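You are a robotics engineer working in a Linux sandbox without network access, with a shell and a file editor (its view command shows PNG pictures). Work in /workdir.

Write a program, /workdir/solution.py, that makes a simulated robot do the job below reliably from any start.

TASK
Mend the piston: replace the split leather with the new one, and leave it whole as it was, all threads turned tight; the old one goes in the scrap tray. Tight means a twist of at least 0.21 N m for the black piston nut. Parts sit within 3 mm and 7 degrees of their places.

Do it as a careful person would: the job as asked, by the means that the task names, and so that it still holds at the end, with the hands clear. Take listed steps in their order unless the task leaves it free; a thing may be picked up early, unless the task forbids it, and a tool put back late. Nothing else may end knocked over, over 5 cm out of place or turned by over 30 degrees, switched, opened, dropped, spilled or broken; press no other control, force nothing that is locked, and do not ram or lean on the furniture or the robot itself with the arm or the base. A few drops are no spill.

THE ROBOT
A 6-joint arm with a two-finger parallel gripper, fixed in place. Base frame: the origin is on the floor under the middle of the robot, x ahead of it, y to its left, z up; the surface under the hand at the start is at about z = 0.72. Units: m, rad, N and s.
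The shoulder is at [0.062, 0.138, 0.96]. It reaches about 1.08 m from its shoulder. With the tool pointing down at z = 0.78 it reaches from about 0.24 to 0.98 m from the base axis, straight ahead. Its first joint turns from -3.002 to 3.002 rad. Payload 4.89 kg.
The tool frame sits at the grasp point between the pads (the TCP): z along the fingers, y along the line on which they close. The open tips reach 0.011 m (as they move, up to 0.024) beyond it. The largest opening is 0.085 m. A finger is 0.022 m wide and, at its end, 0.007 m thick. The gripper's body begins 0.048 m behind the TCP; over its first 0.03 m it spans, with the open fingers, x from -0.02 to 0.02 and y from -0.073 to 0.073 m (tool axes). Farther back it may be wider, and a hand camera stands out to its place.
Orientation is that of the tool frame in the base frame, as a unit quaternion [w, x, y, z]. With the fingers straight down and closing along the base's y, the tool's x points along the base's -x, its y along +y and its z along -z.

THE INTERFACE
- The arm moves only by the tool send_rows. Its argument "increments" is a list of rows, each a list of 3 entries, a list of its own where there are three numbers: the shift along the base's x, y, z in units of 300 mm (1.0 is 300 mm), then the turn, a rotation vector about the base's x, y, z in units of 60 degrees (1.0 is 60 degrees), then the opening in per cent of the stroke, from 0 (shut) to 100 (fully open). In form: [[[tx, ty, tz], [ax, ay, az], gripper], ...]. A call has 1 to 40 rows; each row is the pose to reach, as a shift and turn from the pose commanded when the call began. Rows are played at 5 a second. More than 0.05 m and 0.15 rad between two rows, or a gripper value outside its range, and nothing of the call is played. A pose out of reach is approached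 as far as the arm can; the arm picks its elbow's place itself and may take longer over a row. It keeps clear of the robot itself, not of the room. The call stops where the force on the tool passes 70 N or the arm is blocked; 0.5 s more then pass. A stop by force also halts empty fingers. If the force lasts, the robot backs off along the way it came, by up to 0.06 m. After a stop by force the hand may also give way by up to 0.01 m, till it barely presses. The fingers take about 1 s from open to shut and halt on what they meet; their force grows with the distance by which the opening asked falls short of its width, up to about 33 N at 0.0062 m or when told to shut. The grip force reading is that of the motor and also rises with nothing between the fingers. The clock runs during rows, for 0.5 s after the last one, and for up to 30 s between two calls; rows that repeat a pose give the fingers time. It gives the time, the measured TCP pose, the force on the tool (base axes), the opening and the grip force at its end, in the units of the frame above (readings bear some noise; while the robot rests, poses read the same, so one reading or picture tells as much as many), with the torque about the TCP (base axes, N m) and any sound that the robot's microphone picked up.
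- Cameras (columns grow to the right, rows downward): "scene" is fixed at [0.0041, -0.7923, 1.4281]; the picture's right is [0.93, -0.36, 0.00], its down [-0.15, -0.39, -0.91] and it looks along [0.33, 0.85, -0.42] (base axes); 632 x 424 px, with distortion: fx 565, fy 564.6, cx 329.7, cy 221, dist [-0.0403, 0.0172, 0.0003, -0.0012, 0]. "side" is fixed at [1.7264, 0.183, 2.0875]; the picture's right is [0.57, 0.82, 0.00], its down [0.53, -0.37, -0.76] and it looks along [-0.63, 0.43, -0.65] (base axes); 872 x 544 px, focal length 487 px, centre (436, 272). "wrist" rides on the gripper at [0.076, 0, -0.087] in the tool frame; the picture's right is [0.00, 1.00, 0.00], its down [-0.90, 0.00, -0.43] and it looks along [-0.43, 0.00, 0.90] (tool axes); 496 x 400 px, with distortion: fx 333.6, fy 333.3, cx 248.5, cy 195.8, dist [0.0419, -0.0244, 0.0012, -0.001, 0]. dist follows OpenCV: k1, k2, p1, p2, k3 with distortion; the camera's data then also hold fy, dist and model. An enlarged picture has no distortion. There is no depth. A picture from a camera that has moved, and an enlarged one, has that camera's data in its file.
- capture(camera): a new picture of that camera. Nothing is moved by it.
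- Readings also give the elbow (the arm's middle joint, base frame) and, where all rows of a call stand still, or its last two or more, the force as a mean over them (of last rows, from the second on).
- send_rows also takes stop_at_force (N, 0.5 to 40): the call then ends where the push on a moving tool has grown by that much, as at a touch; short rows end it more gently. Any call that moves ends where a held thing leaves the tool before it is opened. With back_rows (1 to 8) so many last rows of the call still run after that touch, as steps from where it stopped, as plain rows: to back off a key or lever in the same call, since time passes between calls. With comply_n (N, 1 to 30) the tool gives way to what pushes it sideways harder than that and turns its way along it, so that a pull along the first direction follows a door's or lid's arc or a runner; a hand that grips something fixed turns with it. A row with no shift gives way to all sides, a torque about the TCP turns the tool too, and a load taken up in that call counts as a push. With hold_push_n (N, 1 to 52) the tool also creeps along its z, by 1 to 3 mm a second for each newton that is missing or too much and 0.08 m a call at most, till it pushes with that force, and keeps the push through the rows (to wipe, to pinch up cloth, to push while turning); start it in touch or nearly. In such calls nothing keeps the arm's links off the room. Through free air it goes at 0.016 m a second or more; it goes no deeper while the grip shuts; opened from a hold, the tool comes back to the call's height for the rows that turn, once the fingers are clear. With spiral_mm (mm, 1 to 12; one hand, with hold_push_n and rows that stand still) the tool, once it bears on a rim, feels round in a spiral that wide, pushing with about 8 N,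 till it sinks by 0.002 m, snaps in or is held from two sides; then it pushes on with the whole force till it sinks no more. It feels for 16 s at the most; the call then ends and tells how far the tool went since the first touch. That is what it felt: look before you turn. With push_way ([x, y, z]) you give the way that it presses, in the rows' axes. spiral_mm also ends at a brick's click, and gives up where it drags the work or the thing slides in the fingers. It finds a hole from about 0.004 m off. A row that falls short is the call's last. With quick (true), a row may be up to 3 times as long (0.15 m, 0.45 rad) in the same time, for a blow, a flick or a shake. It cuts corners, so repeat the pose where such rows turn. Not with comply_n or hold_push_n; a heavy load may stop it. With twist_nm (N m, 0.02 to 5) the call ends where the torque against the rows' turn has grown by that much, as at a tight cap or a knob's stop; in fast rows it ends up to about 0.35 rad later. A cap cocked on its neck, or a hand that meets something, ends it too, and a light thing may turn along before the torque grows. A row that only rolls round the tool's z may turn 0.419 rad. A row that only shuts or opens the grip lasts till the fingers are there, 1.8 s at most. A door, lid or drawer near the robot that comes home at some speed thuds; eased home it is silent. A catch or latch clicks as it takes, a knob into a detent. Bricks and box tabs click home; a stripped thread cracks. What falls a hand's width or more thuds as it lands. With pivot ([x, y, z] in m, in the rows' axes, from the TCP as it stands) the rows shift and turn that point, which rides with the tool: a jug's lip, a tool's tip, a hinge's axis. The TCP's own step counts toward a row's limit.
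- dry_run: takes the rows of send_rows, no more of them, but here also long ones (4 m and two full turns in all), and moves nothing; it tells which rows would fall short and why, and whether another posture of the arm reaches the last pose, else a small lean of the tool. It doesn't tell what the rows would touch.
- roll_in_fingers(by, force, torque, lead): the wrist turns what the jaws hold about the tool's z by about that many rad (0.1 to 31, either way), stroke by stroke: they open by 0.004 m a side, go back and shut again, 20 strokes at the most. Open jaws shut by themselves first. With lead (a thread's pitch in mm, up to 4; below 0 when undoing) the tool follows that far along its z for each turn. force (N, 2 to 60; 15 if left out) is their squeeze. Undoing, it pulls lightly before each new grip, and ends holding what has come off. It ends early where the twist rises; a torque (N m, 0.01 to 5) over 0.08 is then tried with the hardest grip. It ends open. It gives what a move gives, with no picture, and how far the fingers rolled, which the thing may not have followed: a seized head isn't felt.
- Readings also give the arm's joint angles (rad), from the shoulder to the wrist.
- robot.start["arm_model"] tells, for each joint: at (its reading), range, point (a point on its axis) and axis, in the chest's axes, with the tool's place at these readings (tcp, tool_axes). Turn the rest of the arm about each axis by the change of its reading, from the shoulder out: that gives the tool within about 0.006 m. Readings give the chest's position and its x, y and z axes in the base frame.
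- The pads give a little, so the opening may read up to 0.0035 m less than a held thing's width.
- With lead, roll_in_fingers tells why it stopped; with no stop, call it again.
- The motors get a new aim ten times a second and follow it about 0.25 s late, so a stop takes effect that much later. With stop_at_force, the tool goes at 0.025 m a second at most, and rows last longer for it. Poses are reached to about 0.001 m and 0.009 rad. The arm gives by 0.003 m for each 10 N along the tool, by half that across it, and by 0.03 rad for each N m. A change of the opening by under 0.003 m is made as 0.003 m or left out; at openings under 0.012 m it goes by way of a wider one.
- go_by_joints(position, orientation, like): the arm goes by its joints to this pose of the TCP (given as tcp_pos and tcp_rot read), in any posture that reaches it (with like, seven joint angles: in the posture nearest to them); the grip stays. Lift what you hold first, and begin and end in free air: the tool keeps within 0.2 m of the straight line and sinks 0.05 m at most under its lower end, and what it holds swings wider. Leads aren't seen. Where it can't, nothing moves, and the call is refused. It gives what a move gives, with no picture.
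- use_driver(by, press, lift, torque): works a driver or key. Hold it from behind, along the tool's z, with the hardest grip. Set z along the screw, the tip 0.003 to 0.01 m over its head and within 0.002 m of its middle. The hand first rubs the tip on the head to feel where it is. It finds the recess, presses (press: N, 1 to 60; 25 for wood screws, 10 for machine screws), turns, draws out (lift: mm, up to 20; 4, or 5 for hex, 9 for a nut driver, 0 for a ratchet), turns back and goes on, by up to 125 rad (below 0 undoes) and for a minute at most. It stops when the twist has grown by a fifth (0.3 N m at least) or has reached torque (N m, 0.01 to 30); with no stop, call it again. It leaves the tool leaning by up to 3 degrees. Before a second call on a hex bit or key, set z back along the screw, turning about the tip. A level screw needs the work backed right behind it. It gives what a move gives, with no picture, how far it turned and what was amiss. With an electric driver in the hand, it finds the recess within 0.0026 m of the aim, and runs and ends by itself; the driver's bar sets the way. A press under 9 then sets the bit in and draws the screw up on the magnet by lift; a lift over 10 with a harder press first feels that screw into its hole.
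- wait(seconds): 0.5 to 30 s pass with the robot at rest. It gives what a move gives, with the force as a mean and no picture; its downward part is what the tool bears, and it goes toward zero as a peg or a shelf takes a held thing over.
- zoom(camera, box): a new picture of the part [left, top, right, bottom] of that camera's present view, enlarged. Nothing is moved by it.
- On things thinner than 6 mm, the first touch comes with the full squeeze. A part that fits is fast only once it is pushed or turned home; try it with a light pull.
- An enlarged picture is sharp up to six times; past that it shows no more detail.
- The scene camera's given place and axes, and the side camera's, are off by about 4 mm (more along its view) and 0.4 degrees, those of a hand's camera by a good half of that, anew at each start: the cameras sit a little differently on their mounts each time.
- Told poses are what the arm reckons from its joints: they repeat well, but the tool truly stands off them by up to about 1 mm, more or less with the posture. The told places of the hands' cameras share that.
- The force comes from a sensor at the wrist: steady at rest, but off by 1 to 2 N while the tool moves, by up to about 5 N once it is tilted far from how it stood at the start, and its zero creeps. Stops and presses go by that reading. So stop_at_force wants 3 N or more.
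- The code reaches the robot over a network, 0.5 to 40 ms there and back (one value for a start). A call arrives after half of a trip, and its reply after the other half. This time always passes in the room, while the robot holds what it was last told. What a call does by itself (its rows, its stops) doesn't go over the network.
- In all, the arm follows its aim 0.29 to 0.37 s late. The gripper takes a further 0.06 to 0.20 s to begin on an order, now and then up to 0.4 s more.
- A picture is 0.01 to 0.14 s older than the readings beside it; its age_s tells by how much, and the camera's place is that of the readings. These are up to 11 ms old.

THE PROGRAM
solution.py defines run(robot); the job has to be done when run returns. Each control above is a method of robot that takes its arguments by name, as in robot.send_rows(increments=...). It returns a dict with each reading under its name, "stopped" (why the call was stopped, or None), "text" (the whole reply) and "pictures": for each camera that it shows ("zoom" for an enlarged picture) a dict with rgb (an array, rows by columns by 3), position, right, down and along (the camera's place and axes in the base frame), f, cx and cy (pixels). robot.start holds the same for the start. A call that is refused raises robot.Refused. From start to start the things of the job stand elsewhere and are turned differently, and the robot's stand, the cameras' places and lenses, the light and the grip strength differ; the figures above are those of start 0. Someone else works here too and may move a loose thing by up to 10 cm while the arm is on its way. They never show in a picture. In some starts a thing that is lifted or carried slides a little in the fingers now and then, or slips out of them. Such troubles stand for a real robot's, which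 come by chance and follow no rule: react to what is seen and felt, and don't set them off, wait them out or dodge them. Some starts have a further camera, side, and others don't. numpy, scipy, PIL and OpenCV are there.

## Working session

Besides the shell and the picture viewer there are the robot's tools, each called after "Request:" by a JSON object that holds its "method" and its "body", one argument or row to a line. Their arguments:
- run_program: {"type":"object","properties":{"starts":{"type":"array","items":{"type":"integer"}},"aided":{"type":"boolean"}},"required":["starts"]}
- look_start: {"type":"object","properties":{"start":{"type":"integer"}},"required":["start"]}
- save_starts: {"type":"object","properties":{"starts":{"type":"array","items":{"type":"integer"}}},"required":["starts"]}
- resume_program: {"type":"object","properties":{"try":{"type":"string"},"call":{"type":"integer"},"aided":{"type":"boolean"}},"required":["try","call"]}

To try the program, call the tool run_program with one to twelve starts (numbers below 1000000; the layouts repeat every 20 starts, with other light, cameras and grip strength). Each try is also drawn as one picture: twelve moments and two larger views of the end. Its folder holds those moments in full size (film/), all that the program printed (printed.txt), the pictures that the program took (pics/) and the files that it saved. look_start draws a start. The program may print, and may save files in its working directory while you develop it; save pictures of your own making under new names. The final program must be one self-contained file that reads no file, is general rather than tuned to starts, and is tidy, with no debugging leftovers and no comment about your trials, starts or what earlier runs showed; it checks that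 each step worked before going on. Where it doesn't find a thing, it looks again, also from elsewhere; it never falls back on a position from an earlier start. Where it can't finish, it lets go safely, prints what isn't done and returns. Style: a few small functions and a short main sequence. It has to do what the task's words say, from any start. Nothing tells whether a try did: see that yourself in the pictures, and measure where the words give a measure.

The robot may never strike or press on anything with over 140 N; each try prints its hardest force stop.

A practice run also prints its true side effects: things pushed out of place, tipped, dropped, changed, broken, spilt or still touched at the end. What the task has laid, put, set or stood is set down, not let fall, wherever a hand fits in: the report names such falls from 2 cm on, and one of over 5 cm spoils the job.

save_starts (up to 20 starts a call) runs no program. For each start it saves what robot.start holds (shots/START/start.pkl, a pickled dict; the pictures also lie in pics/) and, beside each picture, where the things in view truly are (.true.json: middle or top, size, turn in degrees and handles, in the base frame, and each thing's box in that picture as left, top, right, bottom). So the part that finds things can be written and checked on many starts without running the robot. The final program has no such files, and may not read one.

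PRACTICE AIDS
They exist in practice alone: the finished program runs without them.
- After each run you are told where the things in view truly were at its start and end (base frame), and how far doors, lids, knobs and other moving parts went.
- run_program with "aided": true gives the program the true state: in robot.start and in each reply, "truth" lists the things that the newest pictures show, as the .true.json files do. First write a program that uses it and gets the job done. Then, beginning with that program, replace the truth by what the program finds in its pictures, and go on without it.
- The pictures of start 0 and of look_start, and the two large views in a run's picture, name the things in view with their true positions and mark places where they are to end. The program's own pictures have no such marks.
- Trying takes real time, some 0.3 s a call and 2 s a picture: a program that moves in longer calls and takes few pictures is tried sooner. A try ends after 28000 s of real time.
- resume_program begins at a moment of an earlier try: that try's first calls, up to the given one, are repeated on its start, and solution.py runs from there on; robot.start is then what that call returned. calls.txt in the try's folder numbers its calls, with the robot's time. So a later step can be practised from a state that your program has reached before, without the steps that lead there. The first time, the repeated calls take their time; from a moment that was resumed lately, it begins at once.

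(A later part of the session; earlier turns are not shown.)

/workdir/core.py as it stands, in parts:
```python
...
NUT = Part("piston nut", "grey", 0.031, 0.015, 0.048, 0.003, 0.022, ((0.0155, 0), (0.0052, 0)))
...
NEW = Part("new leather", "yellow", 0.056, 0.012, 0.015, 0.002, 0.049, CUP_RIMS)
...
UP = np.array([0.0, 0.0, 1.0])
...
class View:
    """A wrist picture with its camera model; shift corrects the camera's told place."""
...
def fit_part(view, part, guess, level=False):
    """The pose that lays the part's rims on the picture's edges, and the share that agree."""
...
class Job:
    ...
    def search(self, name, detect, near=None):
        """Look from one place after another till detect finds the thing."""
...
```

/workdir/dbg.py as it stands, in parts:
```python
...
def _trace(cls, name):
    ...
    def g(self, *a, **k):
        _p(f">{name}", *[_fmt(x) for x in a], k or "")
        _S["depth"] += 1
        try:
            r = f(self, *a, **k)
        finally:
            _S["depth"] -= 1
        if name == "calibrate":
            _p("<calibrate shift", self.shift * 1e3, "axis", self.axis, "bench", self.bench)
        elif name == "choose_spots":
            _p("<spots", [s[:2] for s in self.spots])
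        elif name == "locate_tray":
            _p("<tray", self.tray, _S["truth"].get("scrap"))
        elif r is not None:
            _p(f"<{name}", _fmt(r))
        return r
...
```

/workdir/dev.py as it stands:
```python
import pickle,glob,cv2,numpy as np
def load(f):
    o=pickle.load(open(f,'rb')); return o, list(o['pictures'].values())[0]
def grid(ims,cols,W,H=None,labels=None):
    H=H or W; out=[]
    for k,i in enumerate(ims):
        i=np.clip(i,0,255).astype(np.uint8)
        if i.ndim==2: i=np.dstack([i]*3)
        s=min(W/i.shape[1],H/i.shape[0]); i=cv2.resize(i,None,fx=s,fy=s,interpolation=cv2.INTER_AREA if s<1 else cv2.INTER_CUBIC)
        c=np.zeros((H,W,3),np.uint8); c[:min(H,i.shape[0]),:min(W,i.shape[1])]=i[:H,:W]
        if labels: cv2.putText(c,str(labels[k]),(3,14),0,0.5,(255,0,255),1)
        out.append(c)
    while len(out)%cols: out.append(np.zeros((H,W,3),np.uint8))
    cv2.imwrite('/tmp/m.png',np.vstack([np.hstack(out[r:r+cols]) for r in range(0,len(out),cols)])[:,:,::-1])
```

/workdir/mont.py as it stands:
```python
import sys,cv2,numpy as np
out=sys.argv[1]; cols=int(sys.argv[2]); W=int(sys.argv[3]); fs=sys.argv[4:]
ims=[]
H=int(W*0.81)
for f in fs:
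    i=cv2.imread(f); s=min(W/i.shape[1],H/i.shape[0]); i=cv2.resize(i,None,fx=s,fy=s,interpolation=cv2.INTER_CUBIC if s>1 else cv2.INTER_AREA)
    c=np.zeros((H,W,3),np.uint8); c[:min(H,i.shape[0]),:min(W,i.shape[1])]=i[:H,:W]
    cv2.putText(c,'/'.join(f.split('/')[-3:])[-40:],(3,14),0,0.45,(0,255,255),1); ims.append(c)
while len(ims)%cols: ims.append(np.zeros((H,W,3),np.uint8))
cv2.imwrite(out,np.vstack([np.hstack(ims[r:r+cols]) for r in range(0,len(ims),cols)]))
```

```bash
cd /workdir && grep -n "" runs/010_start10/printed.txt | sed -n 84,150p | cut -c1-230; python mont.py /tmp/m.png 3 520 runs/010_start0/pics/121_wrist.png runs/010_start0/pics/122_zoom.png runs/010_start18/pics/193_zoom.png runs/010_start0/pics/058_zoom.png runs/010_start0/pics/034_zoom.png runs/010_start0/pics/094_zoom.png
```

```text
84:    <set_down True
85:  >locate piston nut 
86:    #50 send_rows2  t=255 p=[0.5607, 0.3688, 0.8294] yaw=0.00 lean=[0.004 0.   ] F=[-0.3, 0.1, 0.0] Mz=-0.02 op=0.0852 gf=0.0 
87:    #51 capture 
88:    #52 zoom [202, 135, 290, 222]
89:    fit piston nut guess=[0.5607 0.3689 0.735 ] top=[0.5594 0.369  0.7384] n=[ 2.5 -0.5] agree=0.92 err(mm)=[-1.9  0.1  3.9] truetilt=0
90:  <locate Pose([0.5594 0.369  0.7384] tilt 2.6)
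91:>choose_spots 
92:  #53 send_rows6  t=257 p=[0.5297, 0.3698, 0.9702] yaw=0.00 lean=[ 0.004 -0.002] F=[0.2, 0.7, 0.1] Mz=0.0 op=0.0852 gf=0.1 
93:  #54 capture 
94:<spots [array([0.5429, 0.2909]), array([0.5409, 0.4509]), array([0.4869, 0.3449]), array([0.6069, 0.2609])]
95:>bring valve disc park <lambda> 
96:  >locate valve disc 
97:    #55 send_rows9  t=260 p=[0.681, 0.3689, 0.8299] yaw=0.00 lean=[ 0.002 -0.002] F=[-0.2, 0.1, 0.4] Mz=0.01 op=0.0852 gf=0.0 
98:    #56 capture 
99:    #57 zoom [184, 141, 309, 266]
100:    fit valve disc guess=[0.6804 0.3694 0.768 ] top=[0.6799 0.3693 0.7683] n=[ 0.5 -0.1] agree=0.51 err(mm)=[-0.2 -0.7  0.3] truetilt=0
101:    #58 zoom [196, 158, 295, 257]
102:    fit valve disc guess=[0.7023 0.3685 0.73  ] top=[0.7075 0.3689 0.7318] n=[ 0.  -0.9] agree=0.62 err(mm)=[ 27.5  -1.  -36.2] truetilt=0
103:    #59 send_rows2  t=261 p=[0.7069, 0.3691, 0.8298] yaw=0.00 lean=[ 0.002 -0.002] F=[-0.4, -0.4, 0.0] Mz=0.0 op=0.0852 gf=0.2 
104:    #60 capture 
105:    #61 zoom [194, 125, 298, 229]
106:    fit valve disc guess=[0.7075 0.3689 0.7318] top=[0.6964 0.3692 0.7361] n=[ 5.3 -1.8] agree=0.58 err(mm)=[ 15.9  -0.7 -31.9] truetilt=0
107:  <locate Pose([0.6964 0.3692 0.7361] tilt 5.6)
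108:>choose_spots 
109:  #62 send_rows9  t=264 p=[0.5305, 0.37, 0.9704] yaw=0.00 lean=[0.004 0.   ] F=[0.2, 0.0, -0.2] Mz=-0.01 op=0.0852 gf=0.0 
110:  #63 capture 
111:<spots [array([0.5435, 0.2907]), array([0.5595, 0.4547]), array([0.4955, 0.4247]), array([0.4895, 0.3367])]
112:>bring spreader park <lambda> 
113:  >locate spreader 
114:    #64 send_rows9  t=266 p=[0.6811, 0.3691, 0.8297] yaw=0.00 lean=[ 0.002 -0.002] F=[-0.2, 0.1, 0.7] Mz=0.01 op=0.0852 gf=0.1 
115:    #65 capture 
116:    #66 zoom [185, 134, 307, 257]
117:    fit spreader guess=[0.6804 0.3694 0.758 ] top=[0.6851 0.3694 0.7575] n=[ 1.9 -0.5] agree=0.46 err(mm)=[ 4.8 -0.6 -0.5] truetilt=0
118:    #67 zoom [185, 134, 307, 257]
119:    fit spreader guess=[0.6804 0.3694 0.758 ] top=[0.6861 0.3694 0.7553] n=[4.4 0.4] agree=0.41 err(mm)=[ 5.3 -0.7 -2.7] truetilt=0
120:    >search spreader detect [0.6804 0.3694] 
121:      #68 send_rows9  t=268 p=[0.6199, 0.3689, 1.0498] yaw=0.00 lean=[0.004 0.   ] F=[-0.3, 0.2, 0.5] Mz=0.0 op=0.0852 gf=0.0 
122:      #69 capture 
123:      #70 zoom [429, 161, 479, 210]
124:      fit spreader guess=[0.72   0.6345 0.74  ] top=[0.7166 0.6447 0.738 ] n=[ 2.5 -2.7] agree=0.32 err(mm)=[ 36.2 275.2 -20. ] truetilt=0
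125:      #71 zoom [260, 323, 299, 361]
126:      fit spreader guess=[1.002  0.4225 0.74  ] top=[1.0031 0.4191 0.7432] n=[ 0.4 -1.9] agree=0.23 err(mm)=[323.   49.4 -14.8] truetilt=0
127:      #72 zoom [28, 180, 76, 228]
128:      fit spreader guess=[0.746  0.1125 0.74  ] top=[0.7607 0.0963 0.7217] n=[-0.4  0.1] agree=0.46 err(mm)=[  80.8 -273.8  -36.3] truetilt=0
129:      #73 zoom [8, 280, 49, 322]
130:      fit spreader guess=[0.912  0.0365 0.74  ] top=[0.919  0.0377 0.7398] n=[-0.9  1.5] agree=0.33 err(mm)=[ 239.2 -332.6  -18.2] truetilt=0
131:      #74 zoom [221, 135, 274, 188]
132:      fit spreader guess=[0.6804 0.3694 0.758 ] top=[0.6861 0.3694 0.7619] n=[ 0.1 -0.1] agree=0.46 err(mm)=[ 6.1 -0.6  3.9] truetilt=0
133:      #75 send_rows5  t=270 p=[0.5706, 0.2505, 1.0504] yaw=0.00 lean=[0.004 0.   ] F=[0.3, 0.2, -0.1] Mz=0.0 op=0.0852 gf=0.3 
134:      #76 capture 
135:      #77 zoom [109, 368, 145, 400]
136:      fit spreader guess=[1.0604 0.0377 0.74  ] top=[1.0765 0.0295 0.7349] n=[-0.3  1.6] agree=0.19 err(mm)=[ 396.5 -340.8  -23.1] truetilt=0
137:      #78 zoom [119, 210, 165, 256]
138:      fit spreader guess=[0.7424 0.1057 0.74  ] top=[0.7593 0.0977 0.7241] n=[ 0.6 -0.6] agree=0.45 err(mm)=[  79.2 -272.2  -33.9] truetilt=0
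139:      #79 zoom [339, 345, 376, 382]
140:      fit spreader guess=[1.0044 0.4397 0.74  ] top=[1.0114 0.4339 0.7409] n=[ 0.2 -1. ] agree=0.26 err(mm)=[331.4  64.1 -17.1] truetilt=0
141:      #80 zoom [79, 370, 114, 400]
142:      fit spreader guess=[ 1.0644 -0.0163  0.74  ] top=[ 1.0614 -0.011   0.7416] n=[ 0.3 -0.9] agree=0.27 err(mm)=[ 381.3 -380.9  -16.4] truetilt=0
143:      #81 zoom [316, 173, 366, 223]
144:      fit spreader guess=[0.6804 0.3694 0.758 ] top=[0.6922 0.3778 0.7436] n=[-0.1 -0.5] agree=0.46 err(mm)=[ 12.2   7.8 -14.4] truetilt=0
145:      #82 send_rows8  t=273 p=[0.5695, 0.4999, 1.0497] yaw=0.00 lean=[ 0.002 -0.002] F=[0.2, -0.3, 0.0] Mz=-0.01 op=0.0852 gf=0.1 
146:      #83 capture 
147:      #84 zoom [325, 196, 372, 243]
148:      fit spreader guess=[0.7195 0.637  0.74  ] top=[0.7154 0.6431 0.7429] n=[-0.6  3.3] agree=0.25 err(mm)=[ 35.5 272.5 -15.1] truetilt=0
149:      #85 zoom [174, 349, 210, 386]
150:      fit spreader guess=[1.0115 0.405  0.74  ] top=[1.0043 0.4098 0.7437] n=[1.  0.2] agree=0.20 err(mm)=[324.1  39.8 -14.3] truetilt=0[ WARN:0@0.010] global loadsave.cpp:275 findDecoder imread_('runs/010_start0/pics/121_wrist.png'): can't open/read file: check file path/integrity
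Traceback (most recent call last):
  File "/workdir/mont.py", line 6, in <module>
    i=cv2.imread(f); s=min(W/i.shape[1],H/i.shape[0]); i=cv2.resize(i,None,fx=s,fy=s,interpolation=cv2.INTER_CUBIC if s>1 else cv2.INTER_AREA)
                             ^^^^^^^
AttributeError: 'NoneType' object has no attribute 'shape'
```

View /tmp/m.png

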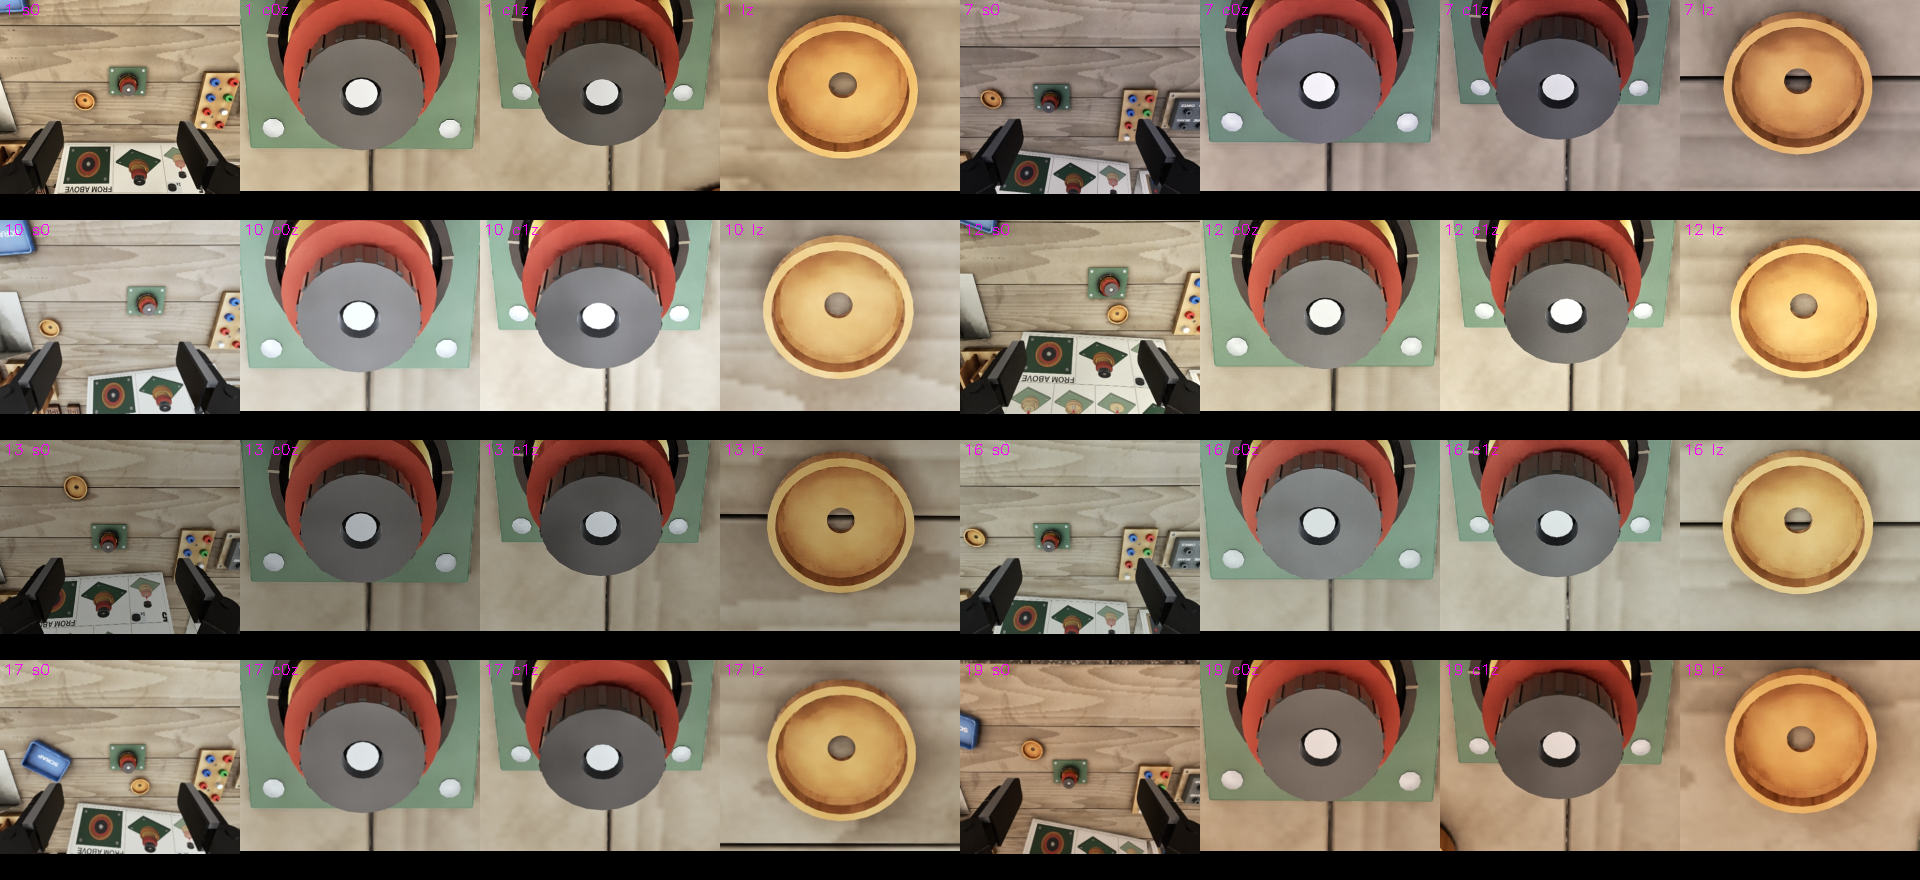

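View /workdir/runs/010_start18/film.png

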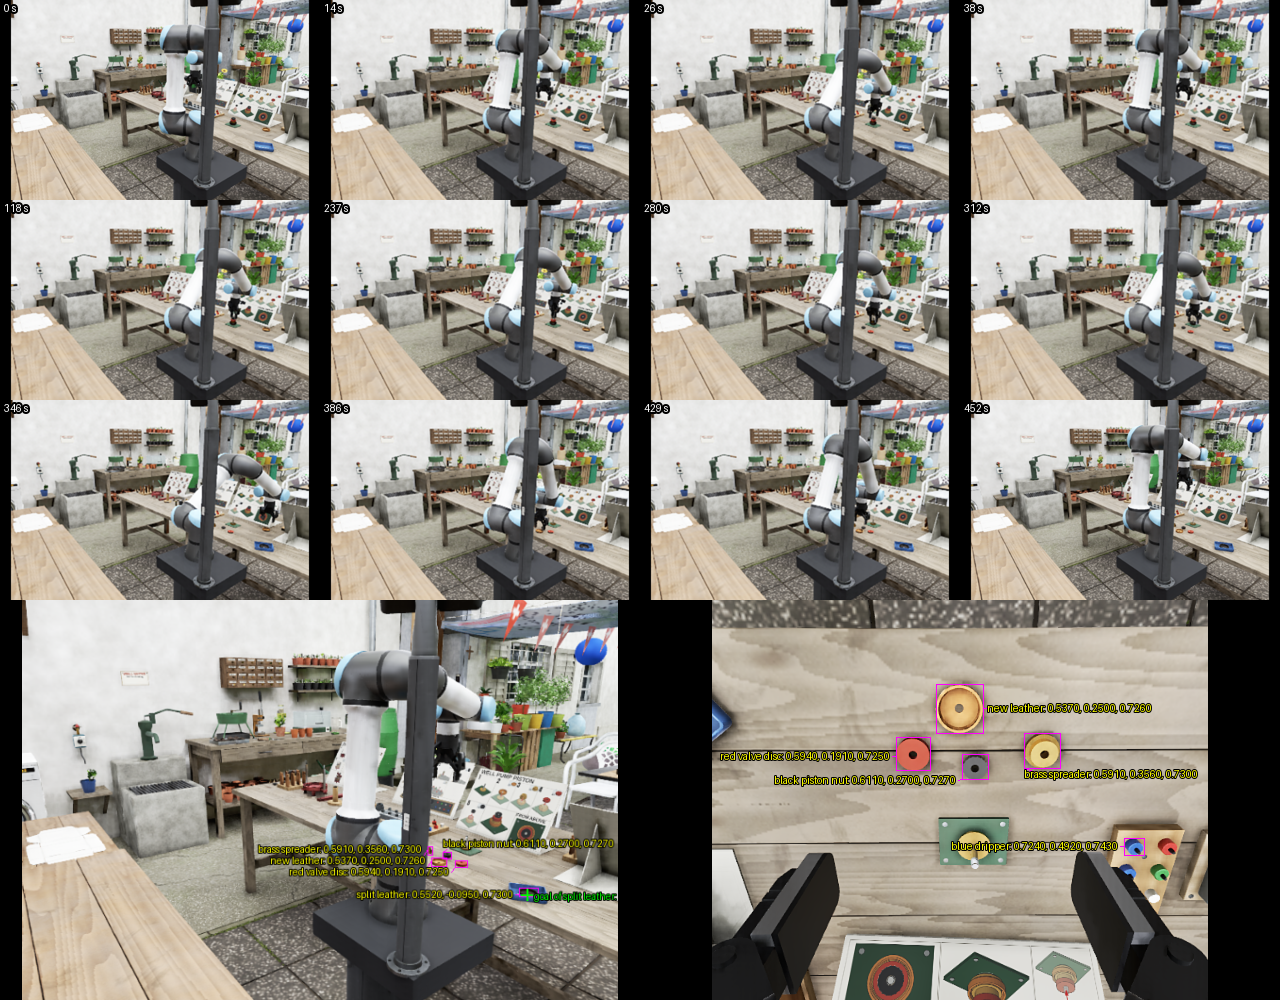

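```bash
cd /workdir && ls runs/010_start0/pics | grep png | tr '\n' ' '; echo; sed -n 115,126p runs/010_start0/calls.txt | cut -c1-200; cat runs/010_start0/pics/$(ls runs/010_start0/pics | grep zoom.json | tail -1)
```

```text
000_scene.png 000_side.png 000_wrist.png 002_wrist.png 003_zoom.png 005_wrist.png 006_zoom.png 007_zoom.png 010_wrist.png 012_wrist.png 015_wrist.png 021_wrist.png 022_zoom.png 025_wrist.png 026_zoom.png 030_wrist.png 031_zoom.png 033_wrist.png 034_zoom.png 037_wrist.png 039_wrist.png 040_zoom.png 064_wrist.png 065_zoom.png 067_wrist.png 069_wrist.png 070_zoom.png 081_wrist.png 082_zoom.png 084_wrist.png 086_wrist.png 087_zoom.png 099_wrist.png 100_zoom.png 102_wrist.png 104_wrist.png 106_wrist.png 108_wrist.png 109_zoom.png 116_wrist.png 123_wrist.png 124_zoom.png 126_wrist.png 128_wrist.png 129_zoom.png 131_wrist.png 132_zoom.png 139_wrist.png 140_zoom.png 146_wrist.png 147_zoom.png 149_wrist.png 150_zoom.png 157_wrist.png 158_zoom.png 164_wrist.png 165_zoom.png 167_wrist.png 168_zoom.png 175_wrist.png 176_zoom.png 182_wrist.png 183_zoom.png 185_wrist.png 186_zoom.png 193_wrist.png 194_zoom.png 200_wrist.png 201_zoom.png 203_wrist.png 204_zoom.png 211_wrist.png 212_zoom.png 218_wrist.png 219_zoom.png 221_wrist.png 222_zoom.png 229_wrist.png 230_zoom.png 237_wrist.png 238_zoom.png 
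115 342.2 s zoom
116 343.3 s send_rows
117 345.6 s send_rows
118 348.1 s send_rows
119 349.9 s send_rows
120 352.8 s send_rows
121 352.8 s capture
122 352.8 s zoom
123 354.9 s send_rows
124 358.3 s send_rows
125 360.1 s send_rows
126 362.0 s send_rows
{"position": [0.6129, 0.3029, 0.9169], "right": [0.0014, 1.0, 0.0012], "down": [0.9039, -0.0018, 0.4278], "along": [0.4278, 0.0004, -0.9039], "f": 1061.2, "cx": 249.3, "cy": 260.1, "age_s": 0.017}
```

```bash
cd /workdir && cat >> dev.py <<'EOF'
import json,os,re
def picfile(run,call):
    calls=[int(l.split()[0]) for l in open(f'runs/{run}/calls.txt') if re.search(r'^\d+ .*(capture|zoom)',l)]
    fs=sorted((f for f in glob.glob(f'runs/{run}/pics/*.png') if not os.path.basename(f).startswith('000_')),key=lambda f:int(os.path.basename(f).split('_')[0]))
    assert len(fs)==len(calls),(len(fs),len(calls))
    return fs[calls.index(call)]
def reply(run,call):
    f=picfile(run,call); p=json.load(open(f[:-4]+'.json')); p['rgb']=cv2.imread(f)[:,:,::-1].copy()
    return {'pictures':{'x':p}}
EOF
cat > sh.py <<'EOF'
import sys; from dev import *
cols,W=int(sys.argv[1]),int(sys.argv[2]); ims=[];lab=[]
for a in sys.argv[3:]:
    run,cs=a.split(':')
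    for c in cs.split(','):
        ims.append(reply(run,int(c))['pictures']['x']['rgb']); lab.append(f'{run}#{c}')
grid(ims,cols,W,int(W*0.81),lab)
EOF
python sh.py 4 400 010_start0:121,122,58,34,94,74 010_start18:193 010_start10:57; df -h /workdir | tail -1
```

```text
/dev/vda        252G  2.0G   80G   3% /
```

View /tmp/m.png

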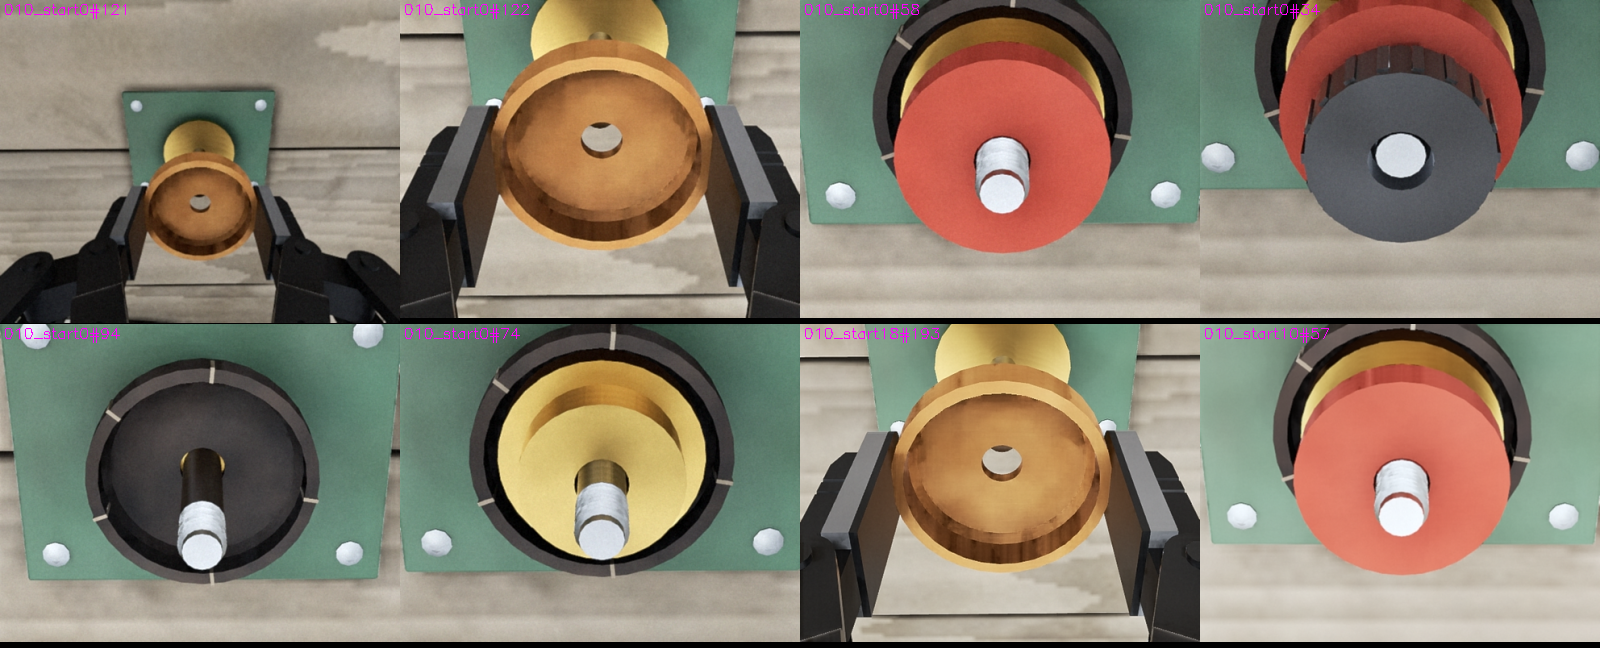

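```bash
cd /workdir && cat > t2.py <<'EOF'
from dev import *; import core; from core import *
np.set_printoptions(precision=2,suppress=True,linewidth=220)
def shift(run):
    l=[l for l in open(f'runs/{run}/printed.txt') if '<calibrate' in l][0]
    return np.array([float(x) for x in l.split('[')[1].split(']')[0].split()])/1e3
base=core.rim_points
for run,c,g,op in (('010_start0',122,[0.78,0.37,0.8003],51.2),('010_start18',193,[0.7311,0.2698,0.8007],51.9),('010_start8',218,[0.63,0.3199,0.8007],51.2)):
    v=View(reply(run,c),shift(run)); print(run,op,op/56)
    res=[]
    for sx in (0.98,0.99,1,1.01,1.02,1.04):
        for sy in (0.9,0.91,0.92,0.93,0.94,0.95,0.96,0.97,0.98):
            def rp(part,top,turn,count):
                p,o=base(part,np.zeros(3),Rotation.identity(),count)
                return top+turn.apply(p*[sx,sy,1]),turn.apply(o)
            core.rim_points=rp
            p,q=core.fit_part(v,NEW,np.array(g)); res.append((q,sx,sy,(p.top-g)*1e3,np.degrees(p.normal[:2])))
    for r in sorted(res,key=lambda r:-r[0])[:7]: print('  ',*r)
EOF
python t2.py
```

```text
010_start0 51.2 0.9142857142857144
   0.8925925925925926 0.98 0.96 [ 0.68  0.   -0.56] [-2.08 -0.27]
   0.8888888888888888 0.98 0.95 [ 0.01 -0.    0.45] [-1.34 -0.26]
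   0.8888888888888888 1 0.97 [ 1.56 -0.01 -1.6 ] [-1.27 -0.27]
   0.8888888888888888 1.04 0.96 [ 1.37  0.01 -0.74] [ 2.12 -0.15]
   0.8851851851851852 0.98 0.93 [-1.22  0.01  2.33] [-0.   -0.19]
   0.8851851851851852 0.98 0.94 [-0.61  0.    1.39] [-0.67 -0.21]
   0.8851851851851852 0.99 0.96 [ 0.77 -0.   -0.55] [-1.28 -0.27]
010_start18 51.9 0.9267857142857142
   0.9185185185185185 0.98 0.93 [-0.37  0.09  0.38] [-1.47  0.15]
   0.9185185185185185 1.01 0.93 [-0.03  0.09  0.31] [0.63 0.2 ]
   0.9185185185185185 1.04 0.96 [ 2.26  0.04 -2.63] [0.65 0.18]
   0.9148148148148149 0.99 0.93 [-0.26  0.09  0.36] [-0.75  0.15]
   0.9148148148148149 0.99 0.94 [ 0.39  0.07 -0.6 ] [-1.43  0.15]
   0.9148148148148149 1 0.95 [ 1.18  0.06 -1.6 ] [-1.41  0.15]
   0.9148148148148149 1.01 0.95 [ 1.28  0.05 -1.61] [-0.7   0.15]
010_start8 51.2 0.9142857142857144
   0.9037037037037037 1.04 0.94 [-0.38 -0.11  0.68] [3.09 0.07]
   0.9037037037037037 1.04 0.95 [ 0.22 -0.12 -0.23] [2.46 0.06]
   0.9 1 0.94 [-0.84 -0.11  0.78] [0.47 0.01]
   0.8962962962962963 0.99 0.93 [-1.56 -0.1   1.72] [0.46 0.01]
   0.8962962962962963 0.99 0.94 [-0.96 -0.11  0.81] [-0.23  0.01]
   0.8962962962962963 1.01 0.94 [-0.71 -0.11  0.74] [1.15 0.04]
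   0.8962962962962963 1.02 0.94 [-0.61 -0.11  0.73] [1.82 0.04]
```

```bash
cd /workdir && cat > t3.py <<'EOF'
from dev import *; import core; from core import *
np.set_printoptions(precision=2,suppress=True,linewidth=220)
def shift(run):
    l=[l for l in open(f'runs/{run}/printed.txt') if '<calibrate' in l][0]
    return np.array([float(x) for x in l.split('[')[1].split(']')[0].split()])/1e3
def fits(run,name):
    c=None
    for l in open(f'runs/{run}/printed.txt'):
        m=re.search(r'#(\d+) zoom',l)
        if m: c=int(m.group(1))
        if f'fit {name} ' in l and float(re.search(r'agree=([\d.]+)',l).group(1))>0.6:
            yield c,np.array([float(x) for x in l.split('top=[')[1].split(']')[0].split()])
if __name__=='__main__':
  base=core.rim_points
  for run in ('010_start0','010_start8','010_start10','010_start18'):
    for c,g in list(fits(run,'piston nut'))[1:]:
        v=View(reply(run,c),shift(run)); g[2]=0.783 if g[2]>0.76 else 0.735
        print(run,c,end=' ')
        for r,sy in ((0.0155,1),(0.0155,1.015),(0.0155,1.03),(0.0153,1.03),(0.0152,1.0)):
            def rp(part,top,turn,count):
                p,o=base(part,np.zeros(3),Rotation.identity(),count)
                p[:count]+=np.outer(p[:count]@v.axes[0],v.axes[0])*(sy-1)
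                return top+turn.apply(p),turn.apply(o)
            core.rim_points=rp
            p,q=core.fit_part(v,NUT._replace(rims=((r,0),(0.0052,0))),g)
            fw=np.cross(v.axes[0],UP)
            print(f'| z{(p.top[2]-g[2])*1e3:5.1f} t{np.degrees(p.normal@fw):5.1f} {q:.2f}',end=' ')
        print()
EOF
python t3.py; python sh.py 3 600 010_start0:29,53,26
```

```text
010_start0 19 | z  2.5 t  2.9 0.73 | z  1.3 t  2.3 0.72 | z -0.4 t  1.4 0.66 | z  1.2 t  1.3 0.67 | z  3.0 t  1.0 0.67 
010_start0 22 | z  0.4 t  0.6 0.84 | z -0.6 t -0.1 0.82 | z -1.8 t -1.0 0.75 | z -0.5 t -1.0 0.79 | z  2.1 t  0.3 0.83 
010_start0 26 | z -0.0 t  0.5 0.77 | z -1.7 t -0.7 0.76 | z -2.4 t -1.3 0.69 | z -1.3 t -1.3 0.78 | z  1.9 t  0.4 0.77 
010_start0 29 | z -0.2 t  0.5 0.79 | z -1.8 t -0.7 0.80 | z -3.4 t -1.8 0.69 | z -1.2 t -1.1 0.78 | z  1.7 t  0.5 0.79 
010_start0 34 | z  2.4 t  3.0 0.74 | z  1.3 t  2.5 0.73 | z -0.5 t  1.5 0.66 | z  1.1 t  1.5 0.69 | z  2.4 t  0.6 0.68 
010_start0 53 | z  2.3 t  1.9 0.93 | z  1.5 t  1.5 0.86 | z -0.6 t  0.0 0.86 | z  1.4 t -0.2 0.86 | z  3.6 t  0.4 0.91 
010_start8 18 | z  2.4 t  2.8 0.76 | z  0.9 t  2.1 0.73 | z -0.7 t  1.2 0.68 | z  0.6 t  1.0 0.68 | z  2.2 t  0.3 0.69 
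010_start8 21 | z -0.0 t  0.3 0.81 | z -1.4 t -0.7 0.81 | z -3.0 t -1.9 0.76 | z -1.3 t -1.5 0.82 | z  1.8 t  0.4 0.81 
010_start8 25 | z  1.2 t  1.4 0.77 | z -0.3 t  0.2 0.70 | z -3.0 t -1.9 0.63 | z  0.3 t -0.1 0.72 | z  2.2 t  0.7 0.77 
010_start8 28 | z -0.3 t  0.1 0.82 | z -1.8 t -1.1 0.81 | z -3.3 t -2.2 0.71 | z -1.9 t -2.0 0.79 | z  1.6 t  0.1 0.83 
010_start8 33 | z  2.4 t  2.7 0.76 | z  1.1 t  2.1 0.73 | z -0.3 t  1.3 0.68 | z  0.9 t  1.1 0.68 | z  2.7 t  0.5 0.67 
010_start8 52 | z  4.2 t  3.1 0.88 | z  3.0 t  2.4 0.85 | z  1.1 t  1.0 0.84 | z  2.6 t  0.4 0.84 | z  4.0 t  0.4 0.91 
010_start10 18 | z  0.7 t  1.3 0.79 | z -0.6 t  0.8 0.75 | z -2.1 t -0.0 0.69 | z -1.0 t -0.2 0.71 | z  2.6 t  0.4 0.73 
010_start10 21 | z  0.8 t  0.7 0.82 | z -0.8 t -0.5 0.81 | z -2.4 t -1.7 0.74 | z -0.5 t -1.2 0.82 | z  2.5 t  0.5 0.81 
010_start10 25 | z  0.9 t  0.8 0.79 | z -0.9 t -0.6 0.75 | z -2.6 t -1.9 0.61 | z -0.3 t -1.0 0.72 | z  2.6 t  0.6 0.78 
010_start10 28 | z -0.1 t  0.2 0.82 | z -1.7 t -0.9 0.81 | z -3.2 t -2.0 0.73 | z -1.8 t -1.9 0.78 | z  1.8 t  0.2 0.81 
010_start10 33 | z  1.3 t  1.7 0.77 | z  0.3 t  1.4 0.72 | z -1.8 t  0.2 0.68 | z -0.2 t  0.2 0.69 | z  2.8 t  0.5 0.70 
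010_start10 52 | z  3.4 t  2.6 0.91 | z  2.3 t  1.9 0.87 | z  0.3 t  0.5 0.84 | z  1.9 t  0.1 0.87 | z  3.7 t  0.3 0.88 
010_start18 20 | z  3.3 t  2.9 0.78 | z  1.9 t  2.3 0.77 | z  0.4 t  1.4 0.74 | z  1.8 t  1.3 0.73 | z  3.0 t  0.4 0.70 
010_start18 23 | z  0.5 t  0.7 0.84 | z -0.6 t -0.1 0.82 | z -1.7 t -1.3 0.73 | z -0.6 t -1.1 0.82 | z  2.1 t  0.4 0.84 
010_start18 27 | z  0.3 t  0.3 0.83 | z -1.2 t -0.8 0.80 | z -2.8 t -1.9 0.71 | z -1.3 t -1.8 0.79 | z  2.0 t  0.1 0.82 
010_start18 30 | z  0.0 t  0.1 0.83 | z -1.3 t -0.8 0.82 | z -2.8 t -1.9 0.72 | z -1.0 t -1.6 0.82 | z  1.8 t -0.1 0.82 
010_start18 35 | z  2.4 t  2.4 0.79 | z  1.4 t  2.0 0.76 | z -0.0 t  1.3 0.68 | z  1.2 t  1.1 0.72 | z  2.6 t  0.2 0.71 
010_start18 53 | z  4.2 t  2.7 0.89 | z  2.9 t  1.9 0.83 | z  0.5 t  0.2 0.83 | z  2.6 t -0.1 0.84 | z  4.2 t  0.1 0.89 
```

View /tmp/m.png

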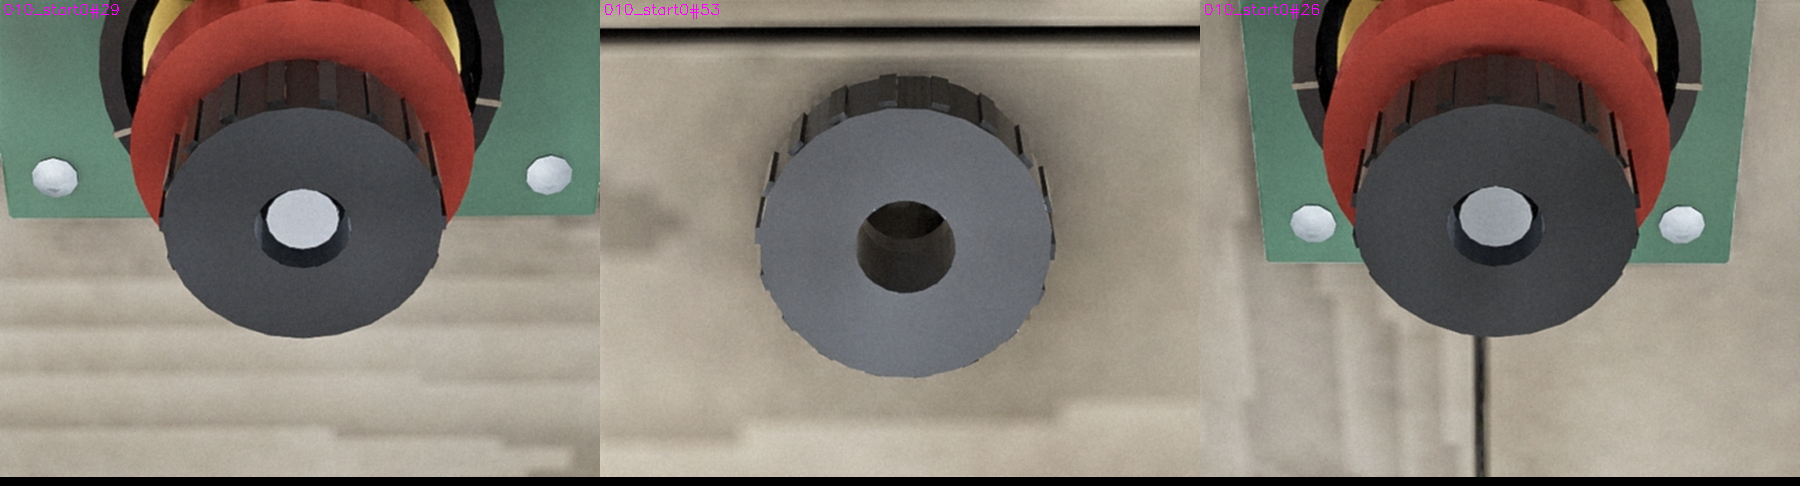

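```bash
cd /workdir && python - <<'EOF'
import pickle,json,glob,numpy as np
np.set_printoptions(precision=3,suppress=True,linewidth=200)
s=pickle.load(open('shots/18/start.pkl','rb'))
print(json.dumps(s['arm_model'])); print(s['tcp_pos'],s['joint angles'],s['elbow'],s['chest position'])
for k in range(20):
    T={}
    for f in glob.glob(f'shots/{k}/pics/*.true.json'):
        for t in json.load(open(f))['things']: T[t['name']]=t
    P=np.array(T['black piston nut']['centre']) if 'black piston nut' in T else None
    if k==18: print([ (n,t.get('centre'),t['size'],t['yaw'],t.get('tilt')) for n,t in T.items() if 'leaflet' in n])
    f=lambda n:(np.array(T[n]['centre'])-P)[:2] if n in T else None
    print(k,P[:2],'new',f('new leather'),'tray',f('scrap tray'),[(n[:8],f(n),T[n]['yaw']) for n in T if 'leaflet' in n and ('bee' in n or 'piston' in n)])
EOF
python sh.py 3 600 010_start18:5,111,114 2>&1 | tail -1; sed -n 203,216p runs/010_start18/printed.txt | cut -c1-200
```

```text
{"at": [0.58818, 0.0733, 0.0, 1.8024, 1.87728, 1.57115, 0.5873], "range": [[-2.96706, 2.96706], [-1.65806, 1.95477], [0.0, 0.0], [0.03491, 2.86234], [-1.15192, 4.76475], [-2.96706, 2.96706], [-3.05433, 3.05433]], "point": [[0.06, 0.0, 0.0], [-0.0166, 0.1148, 0.0], [-0.0166, 0.1148, 0.0], [0.082, 0.0231, 0.4239], [0.3931, 0.2306, 0.3062], [0.3226, 0.3362, 0.3062], [0.406, 0.3917, 0.2063]], "axis": [[0.0, 0.0, 1.0], [-0.5548, 0.832, 0.0], [0.0, 0.0, 0.0], [-0.5548, 0.832, 0.0], [0.5548, -0.832, 0.0], [-0.832, -0.5548, -0.0015], [0.0014, 0.0005, -1.0]], "slides": [false, false, false, false, false, false, false], "tcp": [0.4062, 0.3918, 0.0643], "tool_axes": [[-1.0, -0.0009, -0.0014], [-0.0009, 1.0, 0.0005], [0.0014, 0.0005, -1.0]]}
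[0.4065, 0.3917, 1.0243] [0.588, 0.073, 0.0, 1.803, 1.878, 1.571, 0.586] [0.082, 0.023, 1.3839] [0.0001, 0.0003, 0.9603]
0 [0.78 0.37] new [-0.168 -0.128] tray [-0.171 -0.359] []
1 [0.68 0.32] new [ 0.058 -0.121] tray [-0.208 -0.281] []
2 [0.78 0.42] new [ 0.077 -0.159] tray [-0.136 -0.346] [('bee hous', array([ 0.071, -0.55 ]), 90.0)]
3 [0.68 0.37] new [ 0.029 -0.147] tray [-0.143 -0.263] []
4 [0.68 0.27] new [ 0.109 -0.017] tray [ 0.028 -0.228] [('bee hous', array([ 0.071, -0.55 ]), 90.0)]
5 [0.73 0.27] new [-0.032 -0.155] tray [-0.144 -0.399] []
6 [0.73 0.32] new [-0.015 -0.148] tray [-0.104 -0.377] [('bee hous', array([ 0.071, -0.55 ]), 90.0)]
7 [0.73 0.22] new [ 0.003 -0.168] tray None []
8 [0.63 0.32] new [ 0.035 -0.085] tray [-0.104 -0.258] [('pump pis', array([ 0.279, -0.038]), -89.0)]
9 [0.83 0.32] new [-0.119 -0.035] tray [-0.152 -0.234] []
10 [0.68 0.37] new [ 0.081 -0.273] tray None []
11 [0.78 0.32] new [ 0.08  -0.244] tray [-0.199 -0.255] []
12 [0.63 0.37] new [0.086 0.034] tray [-0.171 -0.299] [('pump pis', array([ 0.254, -0.036]), -94.0)]
13 [0.73 0.27] new [-0.138 -0.079] tray [-0.13  -0.379] []
14 [0.78 0.32] new [ 0.079 -0.162] tray [-0.126 -0.337] [('bee hous', array([ 0.071, -0.55 ]), 90.0)]
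15 [0.68 0.37] new [ 0.054 -0.208] tray [-0.111 -0.247] []
16 [0.73 0.22] new [ 0.    -0.214] tray None []
17 [0.73 0.32] new [0.096 0.04 ] tray None []
[]
18 [0.73 0.27] new [ 0.108 -0.224] tray None []
19 [0.78 0.27] new [-0.073 -0.102] tray [-0.136 -0.291] []
>bring new leather mount seated 
  >locate new leather 
    #110 send_rows18  t=339 p=[0.8429, 0.0425, 0.8294] yaw=0.00 lean=[-0.     0.002] F=[0.4, -0.1, 1.0] Mz=0.0 op=0.085 gf=0.0 
    #111 capture 
    #112 zoom [180, 114, 309, 242]
    fit new leather guess=[0.8421 0.043  0.7339] top=[0.8389 0.0451 0.732 ] n=[-0.3  0.3] agree=1.00 err(mm)=[ 0.9 -0.9  0. ] truetilt=0
  <locate Pose([0.8389 0.0451 0.732 ] tilt 0.4)
  >pick new leather Pose([0.8389 0.0451 0.732 ] tilt 0.4) 
    #113 send_rows2  t=340 p=[0.839, 0.0447, 0.8034] yaw=0.00 lean=[0.006 0.   ] F=[-0.1, 0.2, 1.2] Mz=-0.01 op=0.085 gf=0.1 the forearm leant on something, up to 12 N
    #114 capture 
    #115 zoom [172, 124, 317, 269]
    fit new leather guess=[0.8389 0.0451 0.732 ] top=[0.8384 0.0454 0.7322] n=[-0.3  0.2] agree=0.98 err(mm)=[ 0.5 -0.6  0.2] truetilt=0
    #116 send_rows3  t=342 p=[0.845, 0.0441, 0.8124] yaw=0.00 lean=[ 0.042 -0.004] F=[-0.2, 0.1, 0.3] Mz=-0.01 op=0.0683 gf=0.0 the forearm leant on something, up to 76 N / hardest press of base, trun
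    #117 send_rows25 {'stop_at_force': 5} t=346 p=[0.8444, 0.0443, 0.8089] yaw=0.00 lean=[ 0.078 -0.006] F=[-0.4, -0.3, 0.4] Mz=0.01 op=0.0683 gf=0.1 the forearm leant on something, up to 75 N / harde
```

Request:
{"method": "look_start", "body": {
  "start": 18
}}

```text
time: 0.0
tcp_pos: [0.4065, 0.3917, 1.0243]
tcp_rot: [0.001, 0.0, 1.0, 0.0]
contact_force: [0.1, 0.1, -0.1]
moment: [-0.01, 0.01, 0.0]
opening: 0.085
grasp_force: 0.1
joint angles: [0.588, 0.073, 0.0, 1.803, 1.878, 1.571, 0.586]
elbow: [0.082, 0.023, 1.3839]
chest position: [0.0001, 0.0003, 0.9603]
chest axes: [[1.0, -0.0002, 0.0], [0.0002, 1.0, 0.0], [0.0, 0.0, 1.0]]
pictures: runs/011_start18/pics/000_scene.png, runs/011_start18/pics/000_wrist.png, runs/011_start18/pics/000_side.png
```

```bash
cd /workdir && ls runs/010_start18/film; python - <<'EOF'
import cv2,glob,numpy as np
f=sorted(glob.glob('runs/010_start18/film/*'))
i=cv2.imread(f[8]); print(i.shape)
h,w=i.shape[:2]
a=cv2.resize(i[int(h*.2):int(h*.9),int(w*.55):],None,fx=2.6,fy=2.6,interpolation=cv2.INTER_CUBIC)
b=cv2.imread('runs/011_start18/pics/000_side.png')
H=max(a.shape[0],b.shape[0]); c=np.zeros((H,a.shape[1]+b.shape[1],3),np.uint8); c[:a.shape[0],:a.shape[1]]=a; c[:b.shape[0],a.shape[1]:]=b
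cv2.imwrite('/tmp/m.png',c)
import json
for k in (2,4):
  for f in glob.glob(f'shots/{k}/pics/*.true.json'):
    for t in json.load(open(f))['things']:
        if 'bee' in t['name']: print(t)
EOF
```

```text
00_0s.png
01_14s.png
02_26s.png
03_38s.png
04_118s.png
05_237s.png
06_280s.png
07_312s.png
08_346s.png
09_386s.png
10_429s.png
11_452s.png
(400, 640, 3)
{'name': 'bee house leaflet', 'centre': [0.851, -0.13, 0.853], 'size': [0.42, 0.193, 0.265], 'yaw': 90.0, 'tilt': 0, 'foot_top_z': [0.72, 0.985], 'box': [-13, 234, 220, 404]}
{'name': 'bee house leaflet', 'centre': [0.851, -0.13, 0.853], 'size': [0.42, 0.193, 0.265], 'yaw': 90.0, 'tilt': 0, 'foot_top_z': [0.72, 0.985], 'box': [747, 291, 872, 448]}
{'name': 'bee house leaflet', 'centre': [0.851, -0.13, 0.853], 'size': [0.42, 0.193, 0.265], 'yaw': 90.0, 'tilt': 0, 'foot_top_z': [0.72, 0.985], 'box': [416, 257, 600, 445]}
{'name': 'bee house leaflet', 'centre': [0.751, -0.28, 0.853], 'size': [0.42, 0.193, 0.265], 'yaw': 90.0, 'tilt': 0, 'foot_top_z': [0.72, 0.985], 'box': [-13, 171, 263, 345]}
{'name': 'bee house leaflet', 'centre': [0.751, -0.28, 0.853], 'size': [0.42, 0.193, 0.265], 'yaw': 90.0, 'tilt': 0, 'foot_top_z': [0.72, 0.985], 'box': [43, 354, 206, 462]}
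{'name': 'bee house leaflet', 'centre': [0.751, -0.28, 0.853], 'size': [0.42, 0.193, 0.265], 'yaw': 90.0, 'tilt': 0, 'foot_top_z': [0.72, 0.985], 'box': [469, 357, 601, 444]}
```

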